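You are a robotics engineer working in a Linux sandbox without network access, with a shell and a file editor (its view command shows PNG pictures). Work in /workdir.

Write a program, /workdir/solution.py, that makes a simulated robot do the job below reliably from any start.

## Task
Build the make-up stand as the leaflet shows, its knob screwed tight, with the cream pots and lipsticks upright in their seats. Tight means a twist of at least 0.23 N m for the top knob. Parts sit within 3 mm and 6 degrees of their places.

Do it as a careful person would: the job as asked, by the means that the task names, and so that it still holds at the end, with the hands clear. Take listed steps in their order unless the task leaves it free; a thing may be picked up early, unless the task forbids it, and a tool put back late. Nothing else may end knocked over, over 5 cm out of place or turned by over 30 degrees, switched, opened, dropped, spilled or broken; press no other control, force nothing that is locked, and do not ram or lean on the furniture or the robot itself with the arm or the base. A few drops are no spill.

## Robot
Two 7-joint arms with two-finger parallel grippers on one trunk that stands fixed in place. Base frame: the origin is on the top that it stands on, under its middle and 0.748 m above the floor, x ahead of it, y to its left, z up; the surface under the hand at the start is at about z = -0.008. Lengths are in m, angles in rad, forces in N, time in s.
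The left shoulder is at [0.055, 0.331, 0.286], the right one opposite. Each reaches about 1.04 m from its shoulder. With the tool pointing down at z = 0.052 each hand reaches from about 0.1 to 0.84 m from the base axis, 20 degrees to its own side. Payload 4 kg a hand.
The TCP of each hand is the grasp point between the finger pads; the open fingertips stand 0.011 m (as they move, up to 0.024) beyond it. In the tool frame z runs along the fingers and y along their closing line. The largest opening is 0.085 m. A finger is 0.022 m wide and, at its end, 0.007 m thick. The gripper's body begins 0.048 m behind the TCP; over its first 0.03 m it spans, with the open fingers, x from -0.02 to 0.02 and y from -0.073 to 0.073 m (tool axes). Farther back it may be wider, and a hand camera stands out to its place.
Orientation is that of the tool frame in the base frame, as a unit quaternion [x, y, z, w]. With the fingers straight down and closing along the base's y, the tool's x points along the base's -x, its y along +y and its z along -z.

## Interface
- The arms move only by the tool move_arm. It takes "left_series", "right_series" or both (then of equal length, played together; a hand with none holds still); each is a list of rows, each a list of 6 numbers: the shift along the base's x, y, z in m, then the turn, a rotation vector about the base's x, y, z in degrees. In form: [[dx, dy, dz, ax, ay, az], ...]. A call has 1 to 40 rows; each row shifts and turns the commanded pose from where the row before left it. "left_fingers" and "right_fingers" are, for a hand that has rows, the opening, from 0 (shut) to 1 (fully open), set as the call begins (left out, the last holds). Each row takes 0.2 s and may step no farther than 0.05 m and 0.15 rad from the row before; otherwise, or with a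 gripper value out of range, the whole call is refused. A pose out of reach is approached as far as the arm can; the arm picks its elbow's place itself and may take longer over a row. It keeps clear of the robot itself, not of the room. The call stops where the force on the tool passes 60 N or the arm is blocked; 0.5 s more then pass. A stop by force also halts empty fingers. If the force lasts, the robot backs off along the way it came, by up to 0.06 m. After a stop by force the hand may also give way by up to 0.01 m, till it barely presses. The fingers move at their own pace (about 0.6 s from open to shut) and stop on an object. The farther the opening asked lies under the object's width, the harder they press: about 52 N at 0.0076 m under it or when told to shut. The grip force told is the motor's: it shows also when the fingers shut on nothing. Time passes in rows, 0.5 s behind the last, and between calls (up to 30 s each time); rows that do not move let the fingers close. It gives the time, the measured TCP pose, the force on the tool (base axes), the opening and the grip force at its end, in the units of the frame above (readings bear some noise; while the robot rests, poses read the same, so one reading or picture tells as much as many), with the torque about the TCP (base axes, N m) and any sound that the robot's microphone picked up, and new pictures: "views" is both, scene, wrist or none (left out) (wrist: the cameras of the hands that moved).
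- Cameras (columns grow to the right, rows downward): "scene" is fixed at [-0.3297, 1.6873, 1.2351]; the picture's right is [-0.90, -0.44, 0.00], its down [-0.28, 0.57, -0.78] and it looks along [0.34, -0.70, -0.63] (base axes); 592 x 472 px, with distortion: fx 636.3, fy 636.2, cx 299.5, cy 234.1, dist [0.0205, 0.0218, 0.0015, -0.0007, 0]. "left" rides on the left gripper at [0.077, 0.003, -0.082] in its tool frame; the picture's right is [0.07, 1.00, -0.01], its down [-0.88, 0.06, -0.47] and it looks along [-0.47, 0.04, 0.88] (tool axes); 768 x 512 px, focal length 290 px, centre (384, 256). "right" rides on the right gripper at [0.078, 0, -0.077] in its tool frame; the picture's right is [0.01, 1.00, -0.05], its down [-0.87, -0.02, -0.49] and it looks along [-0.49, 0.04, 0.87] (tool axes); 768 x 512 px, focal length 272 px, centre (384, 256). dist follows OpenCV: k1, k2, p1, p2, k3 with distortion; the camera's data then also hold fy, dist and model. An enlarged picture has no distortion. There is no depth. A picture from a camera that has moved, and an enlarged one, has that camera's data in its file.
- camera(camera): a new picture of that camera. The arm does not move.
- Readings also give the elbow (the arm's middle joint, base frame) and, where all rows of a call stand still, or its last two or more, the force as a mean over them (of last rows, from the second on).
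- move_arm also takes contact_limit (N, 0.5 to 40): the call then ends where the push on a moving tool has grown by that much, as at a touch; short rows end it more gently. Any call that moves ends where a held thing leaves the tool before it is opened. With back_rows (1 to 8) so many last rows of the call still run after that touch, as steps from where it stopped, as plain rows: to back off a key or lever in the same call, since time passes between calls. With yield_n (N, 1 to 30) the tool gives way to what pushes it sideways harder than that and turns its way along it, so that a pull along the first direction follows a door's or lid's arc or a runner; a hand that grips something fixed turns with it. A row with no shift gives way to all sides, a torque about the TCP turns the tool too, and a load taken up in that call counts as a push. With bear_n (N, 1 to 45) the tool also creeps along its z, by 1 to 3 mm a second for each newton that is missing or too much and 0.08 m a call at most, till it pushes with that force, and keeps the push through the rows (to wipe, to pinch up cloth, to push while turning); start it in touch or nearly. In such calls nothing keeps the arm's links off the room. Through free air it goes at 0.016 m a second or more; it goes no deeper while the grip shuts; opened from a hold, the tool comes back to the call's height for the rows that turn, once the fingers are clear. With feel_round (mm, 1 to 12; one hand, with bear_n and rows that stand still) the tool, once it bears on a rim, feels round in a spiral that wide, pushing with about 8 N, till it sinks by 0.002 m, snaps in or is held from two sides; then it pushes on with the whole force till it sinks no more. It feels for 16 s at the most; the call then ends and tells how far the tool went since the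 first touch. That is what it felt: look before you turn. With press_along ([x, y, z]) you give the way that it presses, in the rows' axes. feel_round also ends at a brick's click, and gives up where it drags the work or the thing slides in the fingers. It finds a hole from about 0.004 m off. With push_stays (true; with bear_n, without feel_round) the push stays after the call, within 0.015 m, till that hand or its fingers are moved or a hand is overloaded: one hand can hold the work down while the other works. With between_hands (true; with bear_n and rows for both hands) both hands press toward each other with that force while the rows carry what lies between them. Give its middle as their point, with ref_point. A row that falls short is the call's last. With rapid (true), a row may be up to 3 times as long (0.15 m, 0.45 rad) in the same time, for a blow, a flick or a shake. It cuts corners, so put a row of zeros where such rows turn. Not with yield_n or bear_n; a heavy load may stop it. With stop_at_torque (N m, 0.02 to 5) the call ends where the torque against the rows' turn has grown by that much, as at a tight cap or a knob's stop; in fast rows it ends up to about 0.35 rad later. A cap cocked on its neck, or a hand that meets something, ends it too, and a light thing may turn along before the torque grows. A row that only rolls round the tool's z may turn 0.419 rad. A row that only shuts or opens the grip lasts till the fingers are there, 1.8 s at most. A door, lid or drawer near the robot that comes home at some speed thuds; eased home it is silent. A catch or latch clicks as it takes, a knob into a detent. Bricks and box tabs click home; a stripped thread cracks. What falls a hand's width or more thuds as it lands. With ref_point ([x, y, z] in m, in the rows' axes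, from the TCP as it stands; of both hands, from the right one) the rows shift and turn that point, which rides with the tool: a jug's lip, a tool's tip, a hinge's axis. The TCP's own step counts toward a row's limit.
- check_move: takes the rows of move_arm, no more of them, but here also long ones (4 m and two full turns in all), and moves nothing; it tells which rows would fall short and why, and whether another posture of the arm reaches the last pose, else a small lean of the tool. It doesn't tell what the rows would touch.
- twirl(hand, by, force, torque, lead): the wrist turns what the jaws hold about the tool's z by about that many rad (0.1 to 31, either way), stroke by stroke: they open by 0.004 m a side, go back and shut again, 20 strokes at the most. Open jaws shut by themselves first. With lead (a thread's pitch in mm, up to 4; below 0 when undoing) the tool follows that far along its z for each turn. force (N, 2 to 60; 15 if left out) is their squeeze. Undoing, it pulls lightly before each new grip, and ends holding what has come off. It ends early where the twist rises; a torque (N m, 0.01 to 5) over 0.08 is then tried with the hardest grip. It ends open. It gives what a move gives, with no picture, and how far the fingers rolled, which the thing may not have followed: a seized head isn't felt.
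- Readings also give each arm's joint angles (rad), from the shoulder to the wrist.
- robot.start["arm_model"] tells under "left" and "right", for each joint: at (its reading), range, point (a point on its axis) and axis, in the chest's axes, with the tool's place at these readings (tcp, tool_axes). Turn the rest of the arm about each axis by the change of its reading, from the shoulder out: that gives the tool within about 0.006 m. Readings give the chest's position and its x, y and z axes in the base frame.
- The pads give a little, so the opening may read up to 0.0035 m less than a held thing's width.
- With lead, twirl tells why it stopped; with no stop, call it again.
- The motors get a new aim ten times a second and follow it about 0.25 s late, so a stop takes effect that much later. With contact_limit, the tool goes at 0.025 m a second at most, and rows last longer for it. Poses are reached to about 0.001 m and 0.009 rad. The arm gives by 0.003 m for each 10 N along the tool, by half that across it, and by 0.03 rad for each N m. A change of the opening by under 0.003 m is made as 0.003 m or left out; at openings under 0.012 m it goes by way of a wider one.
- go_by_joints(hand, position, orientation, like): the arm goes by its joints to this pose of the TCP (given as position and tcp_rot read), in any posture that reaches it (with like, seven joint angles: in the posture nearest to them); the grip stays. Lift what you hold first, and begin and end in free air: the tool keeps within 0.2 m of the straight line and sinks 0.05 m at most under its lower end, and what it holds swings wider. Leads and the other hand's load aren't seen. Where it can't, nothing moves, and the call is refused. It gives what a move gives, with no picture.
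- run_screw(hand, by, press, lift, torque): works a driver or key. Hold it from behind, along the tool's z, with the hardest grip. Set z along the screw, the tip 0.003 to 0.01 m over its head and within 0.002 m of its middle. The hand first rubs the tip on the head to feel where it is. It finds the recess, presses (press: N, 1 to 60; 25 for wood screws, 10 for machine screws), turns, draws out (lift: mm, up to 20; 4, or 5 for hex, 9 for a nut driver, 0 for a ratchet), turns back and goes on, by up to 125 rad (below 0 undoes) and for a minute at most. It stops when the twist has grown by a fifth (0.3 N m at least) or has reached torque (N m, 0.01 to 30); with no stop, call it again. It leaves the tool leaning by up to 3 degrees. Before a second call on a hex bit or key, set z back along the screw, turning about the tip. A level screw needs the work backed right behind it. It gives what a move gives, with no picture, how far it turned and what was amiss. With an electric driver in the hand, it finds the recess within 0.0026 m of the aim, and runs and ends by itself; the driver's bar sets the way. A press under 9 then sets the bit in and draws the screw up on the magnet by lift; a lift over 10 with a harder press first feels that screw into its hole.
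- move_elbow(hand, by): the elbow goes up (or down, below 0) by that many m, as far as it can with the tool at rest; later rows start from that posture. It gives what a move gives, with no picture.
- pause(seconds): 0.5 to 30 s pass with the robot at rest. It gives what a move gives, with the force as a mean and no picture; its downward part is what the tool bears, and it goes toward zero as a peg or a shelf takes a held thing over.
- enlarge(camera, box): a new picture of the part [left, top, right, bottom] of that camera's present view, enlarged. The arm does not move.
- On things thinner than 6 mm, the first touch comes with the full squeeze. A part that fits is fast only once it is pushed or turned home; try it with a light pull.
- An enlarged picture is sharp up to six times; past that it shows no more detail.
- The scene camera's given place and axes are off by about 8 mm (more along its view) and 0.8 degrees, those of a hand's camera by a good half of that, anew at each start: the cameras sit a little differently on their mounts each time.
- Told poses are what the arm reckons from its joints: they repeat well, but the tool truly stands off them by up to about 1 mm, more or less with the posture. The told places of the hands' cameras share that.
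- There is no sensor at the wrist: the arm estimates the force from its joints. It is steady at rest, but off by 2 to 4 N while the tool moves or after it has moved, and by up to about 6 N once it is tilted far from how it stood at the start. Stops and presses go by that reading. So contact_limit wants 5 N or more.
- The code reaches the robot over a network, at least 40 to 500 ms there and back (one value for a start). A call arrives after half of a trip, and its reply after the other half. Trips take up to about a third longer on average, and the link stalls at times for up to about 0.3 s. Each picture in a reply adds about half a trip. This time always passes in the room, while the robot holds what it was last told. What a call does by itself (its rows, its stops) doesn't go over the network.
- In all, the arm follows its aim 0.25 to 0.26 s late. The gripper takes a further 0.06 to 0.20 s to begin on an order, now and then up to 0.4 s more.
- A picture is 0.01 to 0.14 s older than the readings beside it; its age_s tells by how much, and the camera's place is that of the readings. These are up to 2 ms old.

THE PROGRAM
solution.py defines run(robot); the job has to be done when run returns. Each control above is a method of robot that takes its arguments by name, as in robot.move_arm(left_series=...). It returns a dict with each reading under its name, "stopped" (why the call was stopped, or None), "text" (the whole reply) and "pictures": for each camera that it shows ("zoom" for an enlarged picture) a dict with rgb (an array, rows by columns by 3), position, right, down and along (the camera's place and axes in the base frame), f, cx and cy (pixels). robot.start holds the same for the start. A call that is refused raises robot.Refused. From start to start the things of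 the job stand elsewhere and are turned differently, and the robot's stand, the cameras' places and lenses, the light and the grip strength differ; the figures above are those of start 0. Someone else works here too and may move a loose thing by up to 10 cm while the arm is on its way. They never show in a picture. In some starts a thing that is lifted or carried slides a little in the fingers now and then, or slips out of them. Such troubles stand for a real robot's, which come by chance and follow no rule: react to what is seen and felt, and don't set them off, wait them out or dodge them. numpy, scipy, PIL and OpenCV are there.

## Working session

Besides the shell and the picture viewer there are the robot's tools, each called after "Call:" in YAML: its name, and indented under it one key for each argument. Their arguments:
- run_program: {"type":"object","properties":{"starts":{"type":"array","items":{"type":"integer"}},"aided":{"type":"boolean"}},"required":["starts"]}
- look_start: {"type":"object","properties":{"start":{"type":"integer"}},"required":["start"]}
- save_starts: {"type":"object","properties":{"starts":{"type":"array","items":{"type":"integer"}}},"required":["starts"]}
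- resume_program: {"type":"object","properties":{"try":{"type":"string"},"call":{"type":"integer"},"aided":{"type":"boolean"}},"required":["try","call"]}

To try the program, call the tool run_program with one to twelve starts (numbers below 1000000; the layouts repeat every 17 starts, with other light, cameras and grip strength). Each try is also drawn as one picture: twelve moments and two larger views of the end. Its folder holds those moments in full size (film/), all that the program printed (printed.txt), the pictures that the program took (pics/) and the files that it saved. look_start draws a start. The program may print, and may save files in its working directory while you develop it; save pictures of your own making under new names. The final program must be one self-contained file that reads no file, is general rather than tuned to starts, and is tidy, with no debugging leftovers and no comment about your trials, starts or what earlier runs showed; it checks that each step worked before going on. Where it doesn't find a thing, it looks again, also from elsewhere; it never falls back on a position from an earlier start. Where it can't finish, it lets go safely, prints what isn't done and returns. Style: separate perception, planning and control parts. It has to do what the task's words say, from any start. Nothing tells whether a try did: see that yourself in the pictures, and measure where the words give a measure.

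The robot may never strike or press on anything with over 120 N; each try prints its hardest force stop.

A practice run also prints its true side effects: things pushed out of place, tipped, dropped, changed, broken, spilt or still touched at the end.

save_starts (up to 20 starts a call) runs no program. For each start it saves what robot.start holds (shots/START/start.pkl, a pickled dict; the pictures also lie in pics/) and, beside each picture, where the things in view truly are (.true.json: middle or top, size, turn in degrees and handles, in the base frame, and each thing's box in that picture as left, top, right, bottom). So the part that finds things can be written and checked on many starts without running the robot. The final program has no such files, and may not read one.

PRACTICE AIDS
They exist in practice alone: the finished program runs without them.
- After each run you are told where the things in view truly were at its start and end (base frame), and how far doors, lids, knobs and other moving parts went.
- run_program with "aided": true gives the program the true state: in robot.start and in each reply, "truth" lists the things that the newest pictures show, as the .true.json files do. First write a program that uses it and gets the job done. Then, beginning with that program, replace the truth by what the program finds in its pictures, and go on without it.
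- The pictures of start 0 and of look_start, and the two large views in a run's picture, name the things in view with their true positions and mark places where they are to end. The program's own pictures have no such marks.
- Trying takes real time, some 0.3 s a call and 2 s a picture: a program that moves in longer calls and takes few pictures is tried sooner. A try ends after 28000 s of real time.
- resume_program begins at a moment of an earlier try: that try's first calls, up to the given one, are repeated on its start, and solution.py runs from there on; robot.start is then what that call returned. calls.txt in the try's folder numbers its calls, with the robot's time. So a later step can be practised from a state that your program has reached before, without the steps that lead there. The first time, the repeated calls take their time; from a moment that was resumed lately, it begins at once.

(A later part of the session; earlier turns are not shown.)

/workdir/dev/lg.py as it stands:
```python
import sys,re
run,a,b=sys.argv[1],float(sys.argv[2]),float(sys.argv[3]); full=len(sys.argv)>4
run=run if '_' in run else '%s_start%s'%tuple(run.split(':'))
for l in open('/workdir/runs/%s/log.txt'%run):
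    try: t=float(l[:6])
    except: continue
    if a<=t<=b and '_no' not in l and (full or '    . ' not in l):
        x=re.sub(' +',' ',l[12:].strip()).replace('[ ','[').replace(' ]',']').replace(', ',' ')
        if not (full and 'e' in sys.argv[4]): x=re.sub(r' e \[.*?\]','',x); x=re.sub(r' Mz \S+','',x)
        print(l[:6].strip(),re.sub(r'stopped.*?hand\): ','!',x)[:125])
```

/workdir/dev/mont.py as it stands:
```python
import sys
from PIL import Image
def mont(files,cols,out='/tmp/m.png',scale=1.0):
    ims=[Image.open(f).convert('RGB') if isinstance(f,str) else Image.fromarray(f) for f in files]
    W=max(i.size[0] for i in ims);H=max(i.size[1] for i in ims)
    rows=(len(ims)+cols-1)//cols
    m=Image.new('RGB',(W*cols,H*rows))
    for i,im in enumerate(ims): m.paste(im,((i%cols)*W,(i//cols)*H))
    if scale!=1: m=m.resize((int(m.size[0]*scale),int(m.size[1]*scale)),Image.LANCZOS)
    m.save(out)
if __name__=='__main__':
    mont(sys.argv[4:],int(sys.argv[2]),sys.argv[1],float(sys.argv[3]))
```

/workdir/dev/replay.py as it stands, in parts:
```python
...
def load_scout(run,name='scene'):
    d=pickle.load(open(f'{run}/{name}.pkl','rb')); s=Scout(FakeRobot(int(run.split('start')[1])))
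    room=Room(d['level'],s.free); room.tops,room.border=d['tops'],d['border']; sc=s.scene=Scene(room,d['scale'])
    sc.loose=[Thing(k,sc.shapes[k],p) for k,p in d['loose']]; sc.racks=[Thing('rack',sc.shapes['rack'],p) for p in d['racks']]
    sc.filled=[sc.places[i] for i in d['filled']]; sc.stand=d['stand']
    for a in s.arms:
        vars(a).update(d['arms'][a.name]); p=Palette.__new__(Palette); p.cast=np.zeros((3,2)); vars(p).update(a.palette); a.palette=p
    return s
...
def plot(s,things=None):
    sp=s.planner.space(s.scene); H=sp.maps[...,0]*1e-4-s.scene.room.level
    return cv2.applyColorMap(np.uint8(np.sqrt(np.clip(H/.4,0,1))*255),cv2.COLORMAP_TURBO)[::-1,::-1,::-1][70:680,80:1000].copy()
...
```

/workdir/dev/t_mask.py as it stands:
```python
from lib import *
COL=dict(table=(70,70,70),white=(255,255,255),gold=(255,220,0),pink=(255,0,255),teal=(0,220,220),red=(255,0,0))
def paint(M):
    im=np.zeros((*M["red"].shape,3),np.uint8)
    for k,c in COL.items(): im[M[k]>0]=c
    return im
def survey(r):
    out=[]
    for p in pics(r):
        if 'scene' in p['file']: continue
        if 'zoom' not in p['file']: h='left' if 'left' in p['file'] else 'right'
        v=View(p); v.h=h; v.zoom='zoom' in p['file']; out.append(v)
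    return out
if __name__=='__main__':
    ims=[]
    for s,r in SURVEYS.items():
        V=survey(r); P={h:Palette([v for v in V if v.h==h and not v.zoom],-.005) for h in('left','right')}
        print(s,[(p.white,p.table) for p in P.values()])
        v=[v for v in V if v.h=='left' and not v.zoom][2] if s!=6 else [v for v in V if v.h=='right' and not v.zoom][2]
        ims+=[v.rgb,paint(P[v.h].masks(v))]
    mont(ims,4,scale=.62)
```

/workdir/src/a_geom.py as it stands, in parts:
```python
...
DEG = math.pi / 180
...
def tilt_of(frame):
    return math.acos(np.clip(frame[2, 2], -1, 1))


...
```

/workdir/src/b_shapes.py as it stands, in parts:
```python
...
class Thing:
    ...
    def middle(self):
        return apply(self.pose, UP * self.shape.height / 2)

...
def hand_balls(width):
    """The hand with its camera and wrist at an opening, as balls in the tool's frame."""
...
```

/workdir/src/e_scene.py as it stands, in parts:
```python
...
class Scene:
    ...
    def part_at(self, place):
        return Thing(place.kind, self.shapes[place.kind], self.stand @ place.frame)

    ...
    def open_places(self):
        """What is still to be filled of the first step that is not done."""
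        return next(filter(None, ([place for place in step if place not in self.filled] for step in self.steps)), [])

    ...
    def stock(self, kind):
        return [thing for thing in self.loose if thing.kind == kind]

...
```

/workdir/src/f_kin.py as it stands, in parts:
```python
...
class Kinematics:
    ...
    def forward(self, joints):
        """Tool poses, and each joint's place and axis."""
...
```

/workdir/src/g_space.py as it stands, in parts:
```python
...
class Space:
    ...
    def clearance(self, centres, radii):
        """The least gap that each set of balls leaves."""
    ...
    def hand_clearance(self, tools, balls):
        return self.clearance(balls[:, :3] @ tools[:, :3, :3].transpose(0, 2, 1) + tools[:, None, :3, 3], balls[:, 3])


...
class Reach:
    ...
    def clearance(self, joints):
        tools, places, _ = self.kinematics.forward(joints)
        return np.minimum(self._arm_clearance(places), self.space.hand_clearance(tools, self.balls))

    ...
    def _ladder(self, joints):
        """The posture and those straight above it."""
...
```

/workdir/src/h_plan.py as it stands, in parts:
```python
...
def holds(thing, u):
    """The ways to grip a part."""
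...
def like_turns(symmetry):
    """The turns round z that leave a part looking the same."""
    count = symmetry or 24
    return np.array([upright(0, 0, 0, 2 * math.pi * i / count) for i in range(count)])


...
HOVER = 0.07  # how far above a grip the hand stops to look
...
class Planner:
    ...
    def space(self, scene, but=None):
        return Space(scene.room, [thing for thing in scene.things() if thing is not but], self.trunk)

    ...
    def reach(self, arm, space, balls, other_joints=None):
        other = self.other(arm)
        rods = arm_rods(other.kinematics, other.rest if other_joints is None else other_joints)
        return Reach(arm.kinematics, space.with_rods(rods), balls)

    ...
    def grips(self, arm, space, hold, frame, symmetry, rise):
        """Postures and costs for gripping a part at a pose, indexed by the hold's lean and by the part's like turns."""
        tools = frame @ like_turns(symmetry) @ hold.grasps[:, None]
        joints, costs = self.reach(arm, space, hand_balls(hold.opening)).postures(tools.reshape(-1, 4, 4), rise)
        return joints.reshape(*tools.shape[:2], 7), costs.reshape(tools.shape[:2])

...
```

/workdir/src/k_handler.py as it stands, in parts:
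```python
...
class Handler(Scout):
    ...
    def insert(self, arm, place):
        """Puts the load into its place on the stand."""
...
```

View /tmp/m.png

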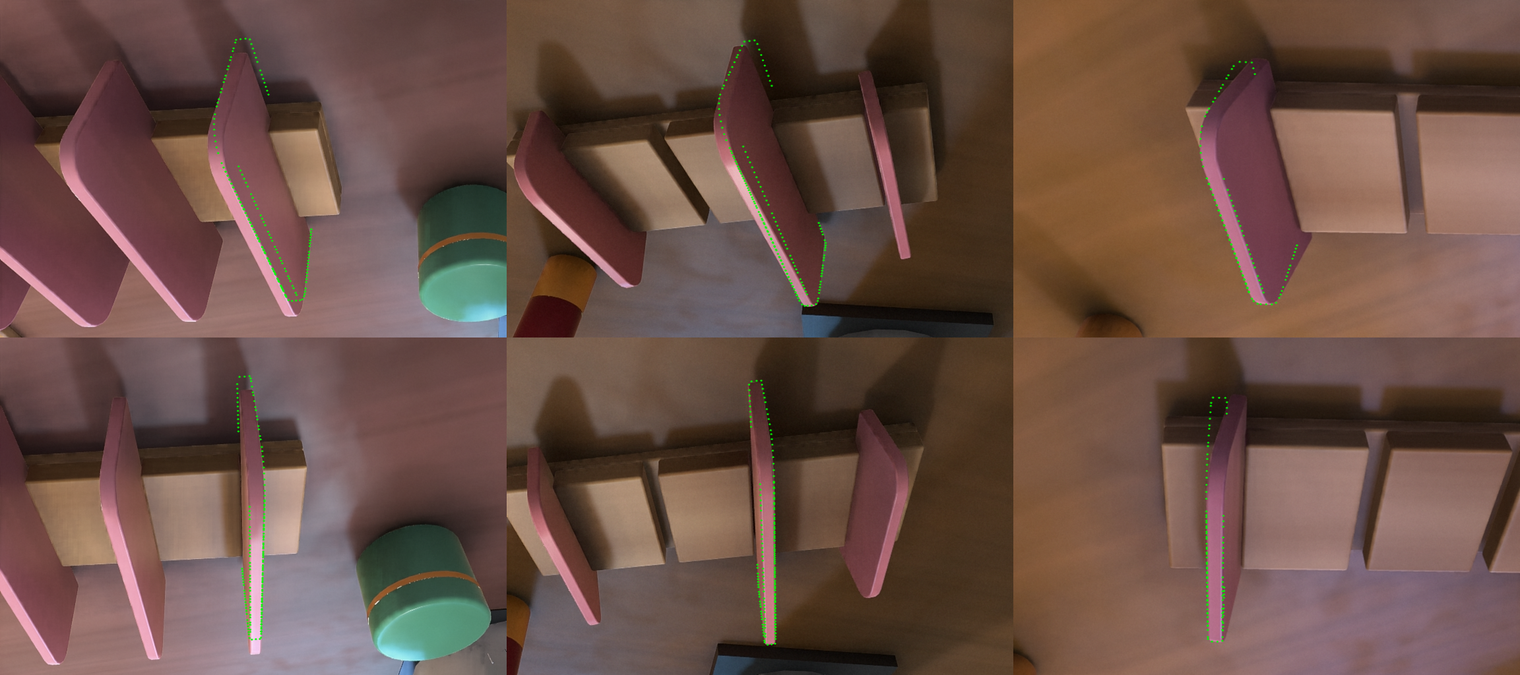

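```bash
cd /workdir && python dev/lg.py 024:200 330 420 f | cut -c1-150 | tail -16; cat src/f_kin.py; cat > /tmp/p.py <<'E'
import sys; sys.path.insert(0,'/workdir/dev')
from replay import *
ims=[]
for n,k in ((200,1),(206,2),(207,1),(211,5)):
    s=load_scout('/workdir/runs/024_start%d'%n,'trouble%d'%k); ims.append(plot(s))
mont(ims,2,scale=.75)
E
python /tmp/p.py
```

```text
382.3 SET DOWN left long divider [0.43 0.36 -0.008]
382.3 TROUBLE the left arm refused to move: it found no way there; nothing moved
382.3 SET DOWN left long divider [0.43 0.36 -0.008]
382.3 SET DOWN left long divider [0.43 0.36 -0.008]
382.3 TROUBLE the left arm refused to move: it found no way there; nothing moved
382.3 SET DOWN left long divider [0.43 0.36 -0.008]
382.3 SET DOWN left long divider [0.43 0.36 -0.008]
382.3 TROUBLE the left arm refused to move: it found no way there; nothing moved
382.3 SET DOWN left long divider [0.43 0.36 -0.008]
382.3 SET DOWN left long divider [0.43 0.36 -0.008]
382.3 TROUBLE the left arm refused to move: it found no way there; nothing moved
401.5 . l [215.8 386.9 49.8] F [-0.7 -0.1 -0.8] w 4.4 g 71.9 !the force on the tool changed by as much as
403.3 . l [215.7 386.9 49.7] F [-0.9 0.3 -1.7] w 16.7 g 0.1
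404.7 . l [215.7 387.5 89.4] F [-1.4 0.9 -2.7] w 16.7 g 0.1
406.3 . l [215.8 386.4 129.8] F [-1.3 1.2 -3.8] w 16.7 g 0.1
409.7 . l [302.4 470. 456.1] F [-0.5 1.7 -1.6] w 16.7 g 0.0
# =====================================================================================
# Planning: kinematics
# =====================================================================================

class Kinematics:
    """Forward and inverse kinematics of one arm, for many postures at once."""

    def __init__(self, model, chest):
        self.at = np.array(model["at"])
        self.limits = np.array(model["range"])
        self.points = apply(chest, model["point"])
        self.axes = unit(np.array(model["axis"]) @ chest[:3, :3].T)
        self.tool = chest @ pose(model["tcp"], rot(rotvec(np.array(model["tool_axes"]).T)))
        tool, points, axes = (value[0] for value in self.forward(np.zeros((1, 7))))
        self.signs = np.sign(axes[:, 1] + axes[:, 2])
        self.shoulder = np.r_[points[0, :2], points[1, 2]]
        self.upper, self.lower, self.hand = np.diff([points[1, 2], points[3, 2], points[5, 2], tool[2, 3]])
        self.tool_at_zero = tool[:3, :3]

    def forward(self, joints):
        """Tool poses, and each joint's place and axis."""
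        count = len(joints)
        frame = np.tile(np.eye(4), (count, 1, 1))
        points, axes = np.zeros((2, count, 7, 3))
        for i in range(7):
            points[:, i] = frame[:, :3, :3] @ self.points[i] + frame[:, :3, 3]
            axes[:, i] = frame[:, :3, :3] @ self.axes[i]
            step = np.tile(np.eye(4), (count, 1, 1))
            step[:, :3, :3] = rot(np.outer(joints[:, i] - self.at[i], self.axes[i]))
            step[:, :3, 3] = self.points[i] - step[:, :3, :3] @ self.points[i]
            frame = frame @ step
        return frame @ self.tool, points, axes

    def follow(self, joints, targets, rounds=4):
        """The postures nearest to the given ones that reach the targets, and whether they do."""
        joints = np.array(joints, float)
        for remaining in range(rounds, -1, -1):
            tool, points, axes = self.forward(joints)
            error = np.c_[targets[:, :3, 3] - tool[:, :3, 3],
                          rotvec(targets[:, :3, :3] @ tool[:, :3, :3].transpose(0, 2, 1))]
            if not remaining:
                return joints, norm(error) < 2e-3
            columns = np.concatenate([np.cross(axes, tool[:, None, :3, 3] - points), axes], axis=2)
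            gram = columns.transpose(0, 2, 1) @ columns + 1e-5 * np.eye(6)
            joints += np.clip((columns @ np.linalg.solve(gram, error[..., None]))[..., 0], -0.5, 0.5)

    def solve(self, targets, swivel):
        """Postures for the targets with the elbow swung sideways from its highest place by swivel."""
        reach = targets[:, :3, 3] - self.hand * targets[:, :3, 2] - self.shoulder
        length = np.clip(norm(reach), 0.15, self.upper + self.lower - 0.005)
        along = unit(reach)
        side = unit(np.cross(UP, along))
        out = np.cross(along, side) * math.cos(swivel) + side * math.sin(swivel)
        ahead = (length ** 2 + self.upper ** 2 - self.lower ** 2) / (2 * length)
        elbow = along * ahead[:, None] + out * np.sqrt(np.maximum(self.upper ** 2 - ahead ** 2, 0))[:, None]
        hinge = unit(np.cross(elbow, along))
        upper, lower = unit(elbow), unit(along * length[:, None] - elbow)
        forearm = np.stack([np.cross(hinge, lower), hinge, lower], axis=2)
        shoulder = self._ball_joint(np.stack([np.cross(hinge, upper), hinge, upper], axis=2), 2)
        wrist = self._ball_joint(forearm.transpose(0, 2, 1) @ targets[:, :3, :3] @ self.tool_at_zero.T, 0)
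        bend = np.arccos(np.clip((upper * lower).sum(1), -1, 1))
        joints, reached = self.follow(np.c_[shoulder, bend, wrist] * self.signs, targets)
        return wrap(joints), reached

    @staticmethod
    def _ball_joint(axes, small):
        """Turns about z, y and z that give the axes, the one at index small within a quarter turn."""
        angles = np.c_[np.arctan2(axes[:, 1, 2], axes[:, 0, 2]), np.arccos(np.clip(axes[:, 2, 2], -1, 1)),
                       np.arctan2(axes[:, 2, 1], -axes[:, 2, 0])]
        other = wrap(angles * [1, -1, 1] + [math.pi, 0, math.pi])
        return np.where(np.abs(angles[:, [small]]) > math.pi / 2, other, angles)

    def margins(self, joints):
        """How far each joint is from the end of its range."""
        return np.minimum(joints - self.limits[:, 0], self.limits[:, 1] - joints)
```

View /tmp/m.png

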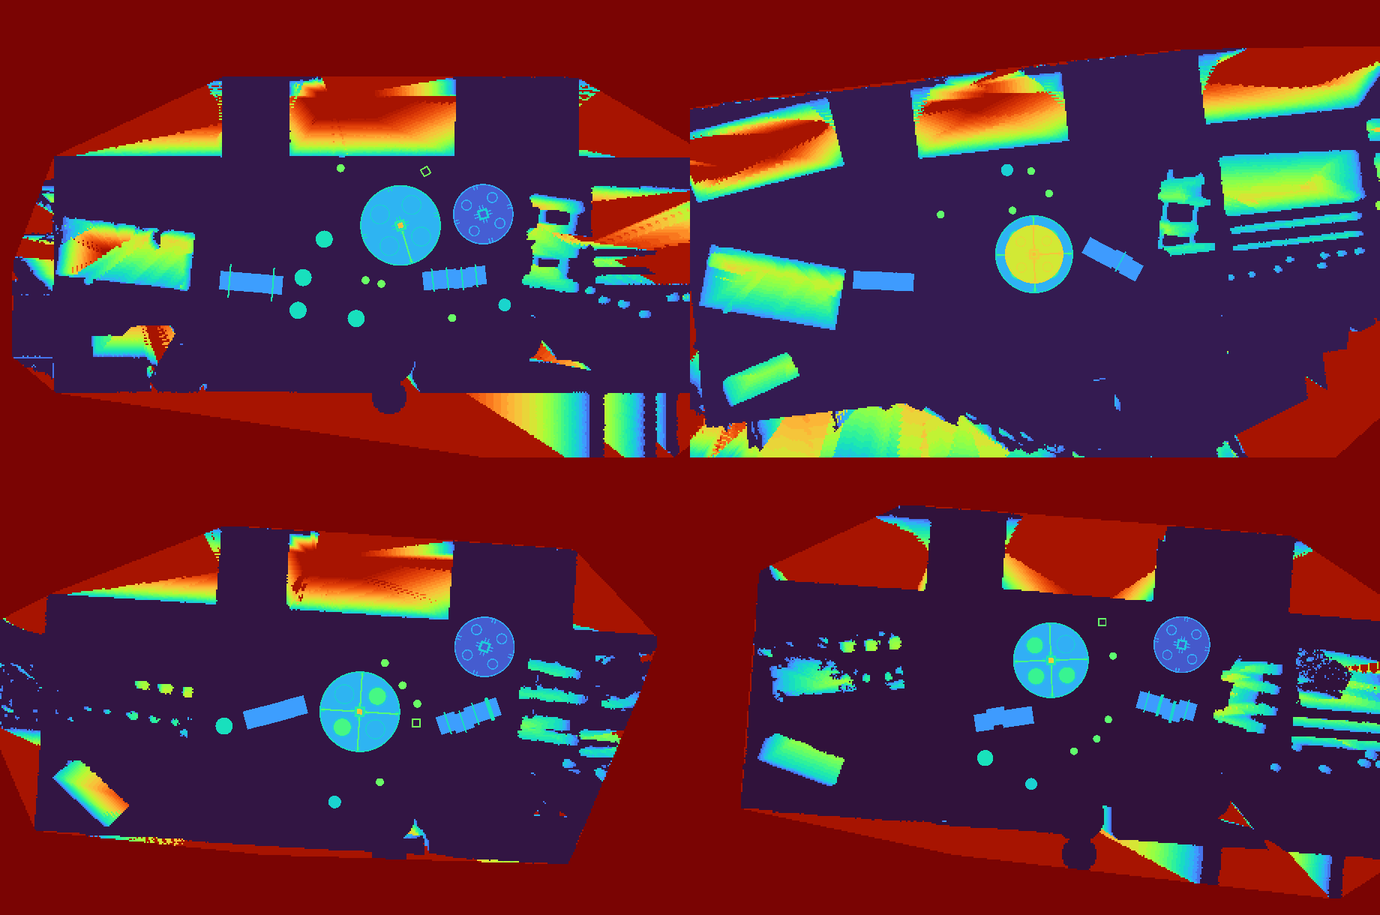

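```bash
cd /workdir && python dev/lg.py 024:200 350 382.3 f | cut -c1-150 | grep -v FIT | sed -n '8,16p'; grep -m2 "no route" runs/024_start207/log.txt | cut -c1-170; cat > /tmp/p.py <<'E'
import sys; sys.path.insert(0,'/workdir/dev')
from replay import *
np.set_printoptions(precision=2)
for n,k in ((200,2),(207,1)):
    s=load_scout('/workdir/runs/024_start%d'%n,'trouble%d'%k); P=s.planner; a=s.arms[0]; sp=P.space(s.scene)
    print(n,a.joints,a.kinematics.limits.T, s.arms[1].joints)
    R=P.reach(a,sp,hand_balls(.05),s.arms[1].joints); L=np.array(R._ladder(a.joints)); print(L,a.kinematics.forward(L)[0][:,:3,3],R.clearance(L)*1e3)
    print(a.kinematics.forward(L)[0][0])
print(a.kinematics.upper,a.kinematics.lower,a.kinematics.hand)
E
python /tmp/p.py; cat dev/t_why.py
```

```text
366.1 . l [214.8 388.2 117.9] F [-1.2 -0.9 -1.2] w 16.7 g 0.0
368.8 . l [217.1 386.2 79.6] F [-0.7 -0.1 -0.8] w 16.7 g 0.1
371.3 . l [216. 387. 72.9] F [-2.2 0.7 0.6] w 16.7 g 0.1
373.4 . l [215.9 387.3 49.8] F [-1.4 1.0 0.2] w 16.7 g 0.0
375.1 . l [215.7 387.3 49.8] F [-1.8 0.7 0.1] w 4.4 g 72.9
376.9 . l [216.4 387. 90.1] F [-1.5 -0.2 -3.1] w 4.4 g 73.2
376.9 INSERT left long divider 3
376.9 no route left [-0.153 0.512 -0.009 2.277 0.152 0.874 0.1] [1.004 1.104 0.001 0.733 0.138 1.816 0.276]
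376.9 TROUBLE no arm can get to where it is needed
 737.4  88.7 no route right [ 1.263  1.136 -0.01   0.76  -0.309  1.399 -1.069] [ 0.982  0.97   0.     1.06  -0.082  1.445 -0.232]
 737.4  88.8 no route right [ 1.263  1.136 -0.01   0.76  -0.309  1.399 -1.069] [ 0.939  0.946  0.001  1.113 -0.154  1.393 -0.424]
200 [-0.16  0.02 -0.01  1.77  0.12  1.86  0.24] [[-3.05 -2.2  -3.05  0.03 -3.05 -2.04 -3.05]
 [ 3.05  2.2   3.05  2.53  3.05  2.04  3.05]] [-0.5  -0.07  0.03  1.45  0.    1.76  0.  ]
[[-0.16  0.02 -0.01  1.77  0.12  1.86  0.24]
 [-0.16  0.   -0.01  1.66  0.13  1.99  0.26]] [[0.22 0.39 0.37]
 [0.22 0.39 0.41]] [80.41 80.41]
[[ 0.86 -0.08 -0.5   0.22]
 [-0.07 -1.    0.04  0.39]
 [-0.5   0.   -0.86  0.37]
 [ 0.    0.    0.    1.  ]]
207 [-0.97 -0.07  0.06  1.45  0.01  1.77 -0.01] [[-3.05 -2.2  -3.05  0.03 -3.05 -2.04 -3.05]
 [ 3.05  2.2   3.05  2.53  3.05  2.04  3.05]] [ 1.26  1.14 -0.01  0.76 -0.31  1.4  -1.07]
[[-0.97 -0.07  0.06  1.45  0.01  1.77 -0.01]
 [-0.97 -0.04  0.07  1.29  0.01  1.9  -0.  ]] [[0.2  0.57 0.46]
 [0.2  0.57 0.5 ]] [80.45 80.45]
[[ 0.5   0.87 -0.01  0.2 ]
 [ 0.87 -0.5  -0.    0.57]
 [-0.01 -0.01 -1.    0.46]
 [ 0.    0.    0.    1.  ]]
0.4208549734608608 0.3143657526799081 0.30950030064236067
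from replay import *
for run in sys.argv[1:]:
    s=load_scout('runs/'+run); sc=s.scene; P=s.planner; foot=sc.stock('foot')[0]
    sc=sc.supposing(stand=foot.pose,filled=sc.steps[0],loose=[t for t in sc.loose if t is not foot and t not in P.in_the_way(sc,foot.pose)])
    for places in sc.steps[1:]:
        kind=places[0].kind; pr=P.pairings(sc,places)
        if len(pr)<len(sc.stock(kind)):
            print(run,kind,len(pr)); sp=P.space(sc)
            f=lambda t,fr,rise:' '.join(''.join('#' if c<np.inf else '.' for h in holds(t,sc.unit) for c in P.grips(a,sp,h,fr,t.shape.symmetry,rise)[1].min(1)) for a in s.arms)
            for t in sc.stock(kind):
                sp=P.space(sc,but=t); h=holds(t,sc.unit)[0]; tools=t.pose@like_turns(t.shape.symmetry)@h.grasps[:,None]
                print('  pick',t.middle[:2],f(t,t.pose,HOVER),(sp.hand_clearance(tools.reshape(-1,4,4),hand_balls(h.opening)).reshape(tools.shape[:2]).max(1)*1e3).round(0))
            for p in places: print('  put ',sc.part_at(p).middle[:2],f(t,sc.part_at(p).pose,max(p.entry+.03,HOVER)))
        sc=sc.supposing(filled=sc.filled+places,loose=[t for t in sc.loose if t.kind!=kind])
```

```bash
cd /workdir && cat > dev/t_why.py <<'E'
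from replay import *
def why(s):
    sc=s.scene; P=s.planner; places=sc.open_places(); kind=places[0].kind
    f=lambda t,fr,rise:' '.join(''.join('#' if c<np.inf else '.' for h in holds(t,sc.unit) for c in P.grips(a,sp,h,fr,t.shape.symmetry,rise)[1].min(1)) for a in s.arms)
    cl=lambda t,fr:(sp.hand_clearance((fr@like_turns(t.shape.symmetry)@h.grasps[:,None]).reshape(-1,4,4),hand_balls(h.opening)).reshape(len(h.grasps),-1).max(1)*1e3).round(0)
    for t in sc.stock(kind):
        sp=P.space(sc,but=t); h=holds(t,sc.unit)[0]; print('  pick',t.middle,'%.0f'%(tilt_of(t.pose)/DEG),f(t,t.pose,HOVER),cl(t,t.pose))
    for p in places: print('  put ',sc.part_at(p).middle[:2],f(t,sc.part_at(p).pose,max(p.entry+.03,HOVER)),cl(t,sc.part_at(p).pose))
if __name__=='__main__':
    for a in sys.argv[1:]:
        r,n,k=a.split(':'); print(a); why(load_scout('/workdir/runs/%s_start%s'%(r,n),k if k=='end' else 'trouble'+k))
E
python dev/t_why.py 024:206:2 024:211:5; python dev/lg.py 024:211 0 900 f | grep -B3 "TROUBLE" | cut -c1-120 | head -22
```

```text
024:206:2
  pick [ 0.262 -0.11   0.013] 2 ......... ......... [-2. -2. -2. -3. -3. -3. -2. -2. -2.]
  put  [0.28  0.165] ######### ######### [7. 7. 8. 7. 7. 7. 8. 7. 7.]
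024:211:5
  pick [0.157 0.252 0.018] 1 ###.....### #####.##### [20. 21. 21. 18.  3. 11. 20. 21. 21. 21. 20.]
  put  [0.461 0.037] ........... ........... [-3. -2. -2. -2. -2. -2.  2.  0. -2. -2. -3.]
520.3 . l [422.1 14.3 74.9] F [-0.7 -0.2 -0.1] w 4.0 g 84.1
520.3 FIT 064 held long divider q 0.78 w 0.75 n 180 [0.4 -0.3 -0. -0.1 -0.2 -0.]
522.5 . l [422.3 21.7 77.3] F [-1.1 0.5 4.2] w 4.0 g 84.3
522.5 TROUBLE the left arm did not get where it was sent: out of reach
522.5 SET DOWN left long divider [0.43 0.27 -0.005]
525.2 . l [422.7 20.2 275.8] F [-1.1 -1.0 0.6] w 4.0 g 84.1
525.2 TROUBLE the left arm did not get where it was sent: out of reach
--
534.8 . l [431.7 270.3 53.2] F [-0.2 -1.5 1.2] w 4.0 g 84.9 !the force on the tool changed by as much as w
534.8 FIT 068 held long divider q 0.62 w 0.16 n 189 [0.5 0.4 -0. 0.1 0.3 -0.8]
534.8 FIT 069 slid long divider q 0.85 w 0.75 n 188 [5.5 0.3 -2.9 -0.7 -0.9 -1.3]
534.8 TROUBLE something is in the way where the long divider was to stand
--
543.0 . l [427. 269.7 53.8] F [0.2 0.5 1.7] w 4.0 g 84.3
544.4 . l [427.3 269.6 52.4] F [-1.0 -1.8 1.1] w 4.0 g 84.6 !the force on the tool changed by as much as w
544.4 FIT 072 held long divider q 0.79 w 0.71 n 184 [0.2 -0.2 0. -0.4 -0.1 0.3]
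544.4 TROUBLE something is in the way where the long divider was to stand
--
802.6 . l [465.7 128.3 98.8] F [0.7 -3.5 0.9] w 55.3 g 0.1
802.6 FIT 125 left pot q 0.99 w 0.96 n 274 [0.7 1. 0.7 0.2 -0. -0.1]
802.6 LEFT pot off [0.7 1. 0.7 0.2 -0. -0.1]
802.6 TROUBLE no hand has room to move the pot
```

```bash
cd /workdir && python dev/lg.py 024:211 505 526 fe | cut -c1-130;  python dev/mont.py /tmp/m.png 2 0.7 runs/024_start211/o/062_held.jpg runs/024_start211/o/064_held.jpg
```

```text
507.4 . l [383.7 132.9 239.5] e [0.2 -0.5 -0.8] F [-1.2 -0.2 0.1] w 4.0 g 84.3 Mz -0.10
509.9 . l [422.1 15. 323.1] e [0.2 0. -0.8] F [-0.8 -0.2 0.0] w 4.0 g 84.7 Mz -0.03
512.5 . l [422. 15.3 124.6] e [0.4 0.3 -0.] F [-0.3 -1.1 1.1] w 4.0 g 84.2 Mz -0.07
512.5 FIT 060 stand large tier q 0.92 w 0.85 n 1486 [0.3 -0.4 0.2 0.1 -0. 0.1]
512.5 FIT 061 held long divider q 0.93 w 0.92 n 170 [-0.5 0.6 0.1 0.4 0.3 0.4]
515.1 . l [422.6 13.9 105.9] e [0.3 0.1 -0.1] F [-1.3 0.3 1.2] w 4.0 g 84.5 Mz 0.01
516.2 . l [422.8 14.3 97.9] e [0.4 0.2 -0.2] F [-0.8 -0.2 1.3] w 4.0 g 84.3 Mz 0.14
518.3 . l [422.6 14. 68.5] e [0.4 0. 1.6] F [-0.3 0.5 4.1] w 4.0 g 84.2 Mz 0.09
518.3 FIT 062 held long divider q 0.66 w 0.65 n 131 [0.4 -0.2 -0. 0.1 0.1 -0.3]
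518.3 FIT 063 slid long divider q 0.84 w 0.83 n 154 [0.2 0.9 10.4 17.7 0.2 -0.]
518.3 DOWN long divider 0 0 off [-0.1 6.9 12.2 17.4 0.2 0.2]
520.3 . l [422.1 14.3 74.9] e [-0.1 0.3 0.] F [-0.7 -0.2 -0.1] w 4.0 g 84.1 Mz -0.14
520.3 FIT 064 held long divider q 0.78 w 0.75 n 180 [0.4 -0.3 -0. -0.1 -0.2 -0.]
522.5 . l [422.3 21.7 77.3] e [0. 2.2 2.6] F [-1.1 0.5 4.2] w 4.0 g 84.3 Mz -0.06
522.5 TROUBLE the left arm did not get where it was sent: out of reach
522.5 SET DOWN left long divider [0.43 0.27 -0.005]
525.2 . l [422.7 20.2 275.8] e [0.4 0.7 1.1] F [-1.1 -1.0 0.6] w 4.0 g 84.1 Mz -0.07
525.2 TROUBLE the left arm did not get where it was sent: out of reach
525.2 SET DOWN left long divider [0.43 0.27 -0.005]
```

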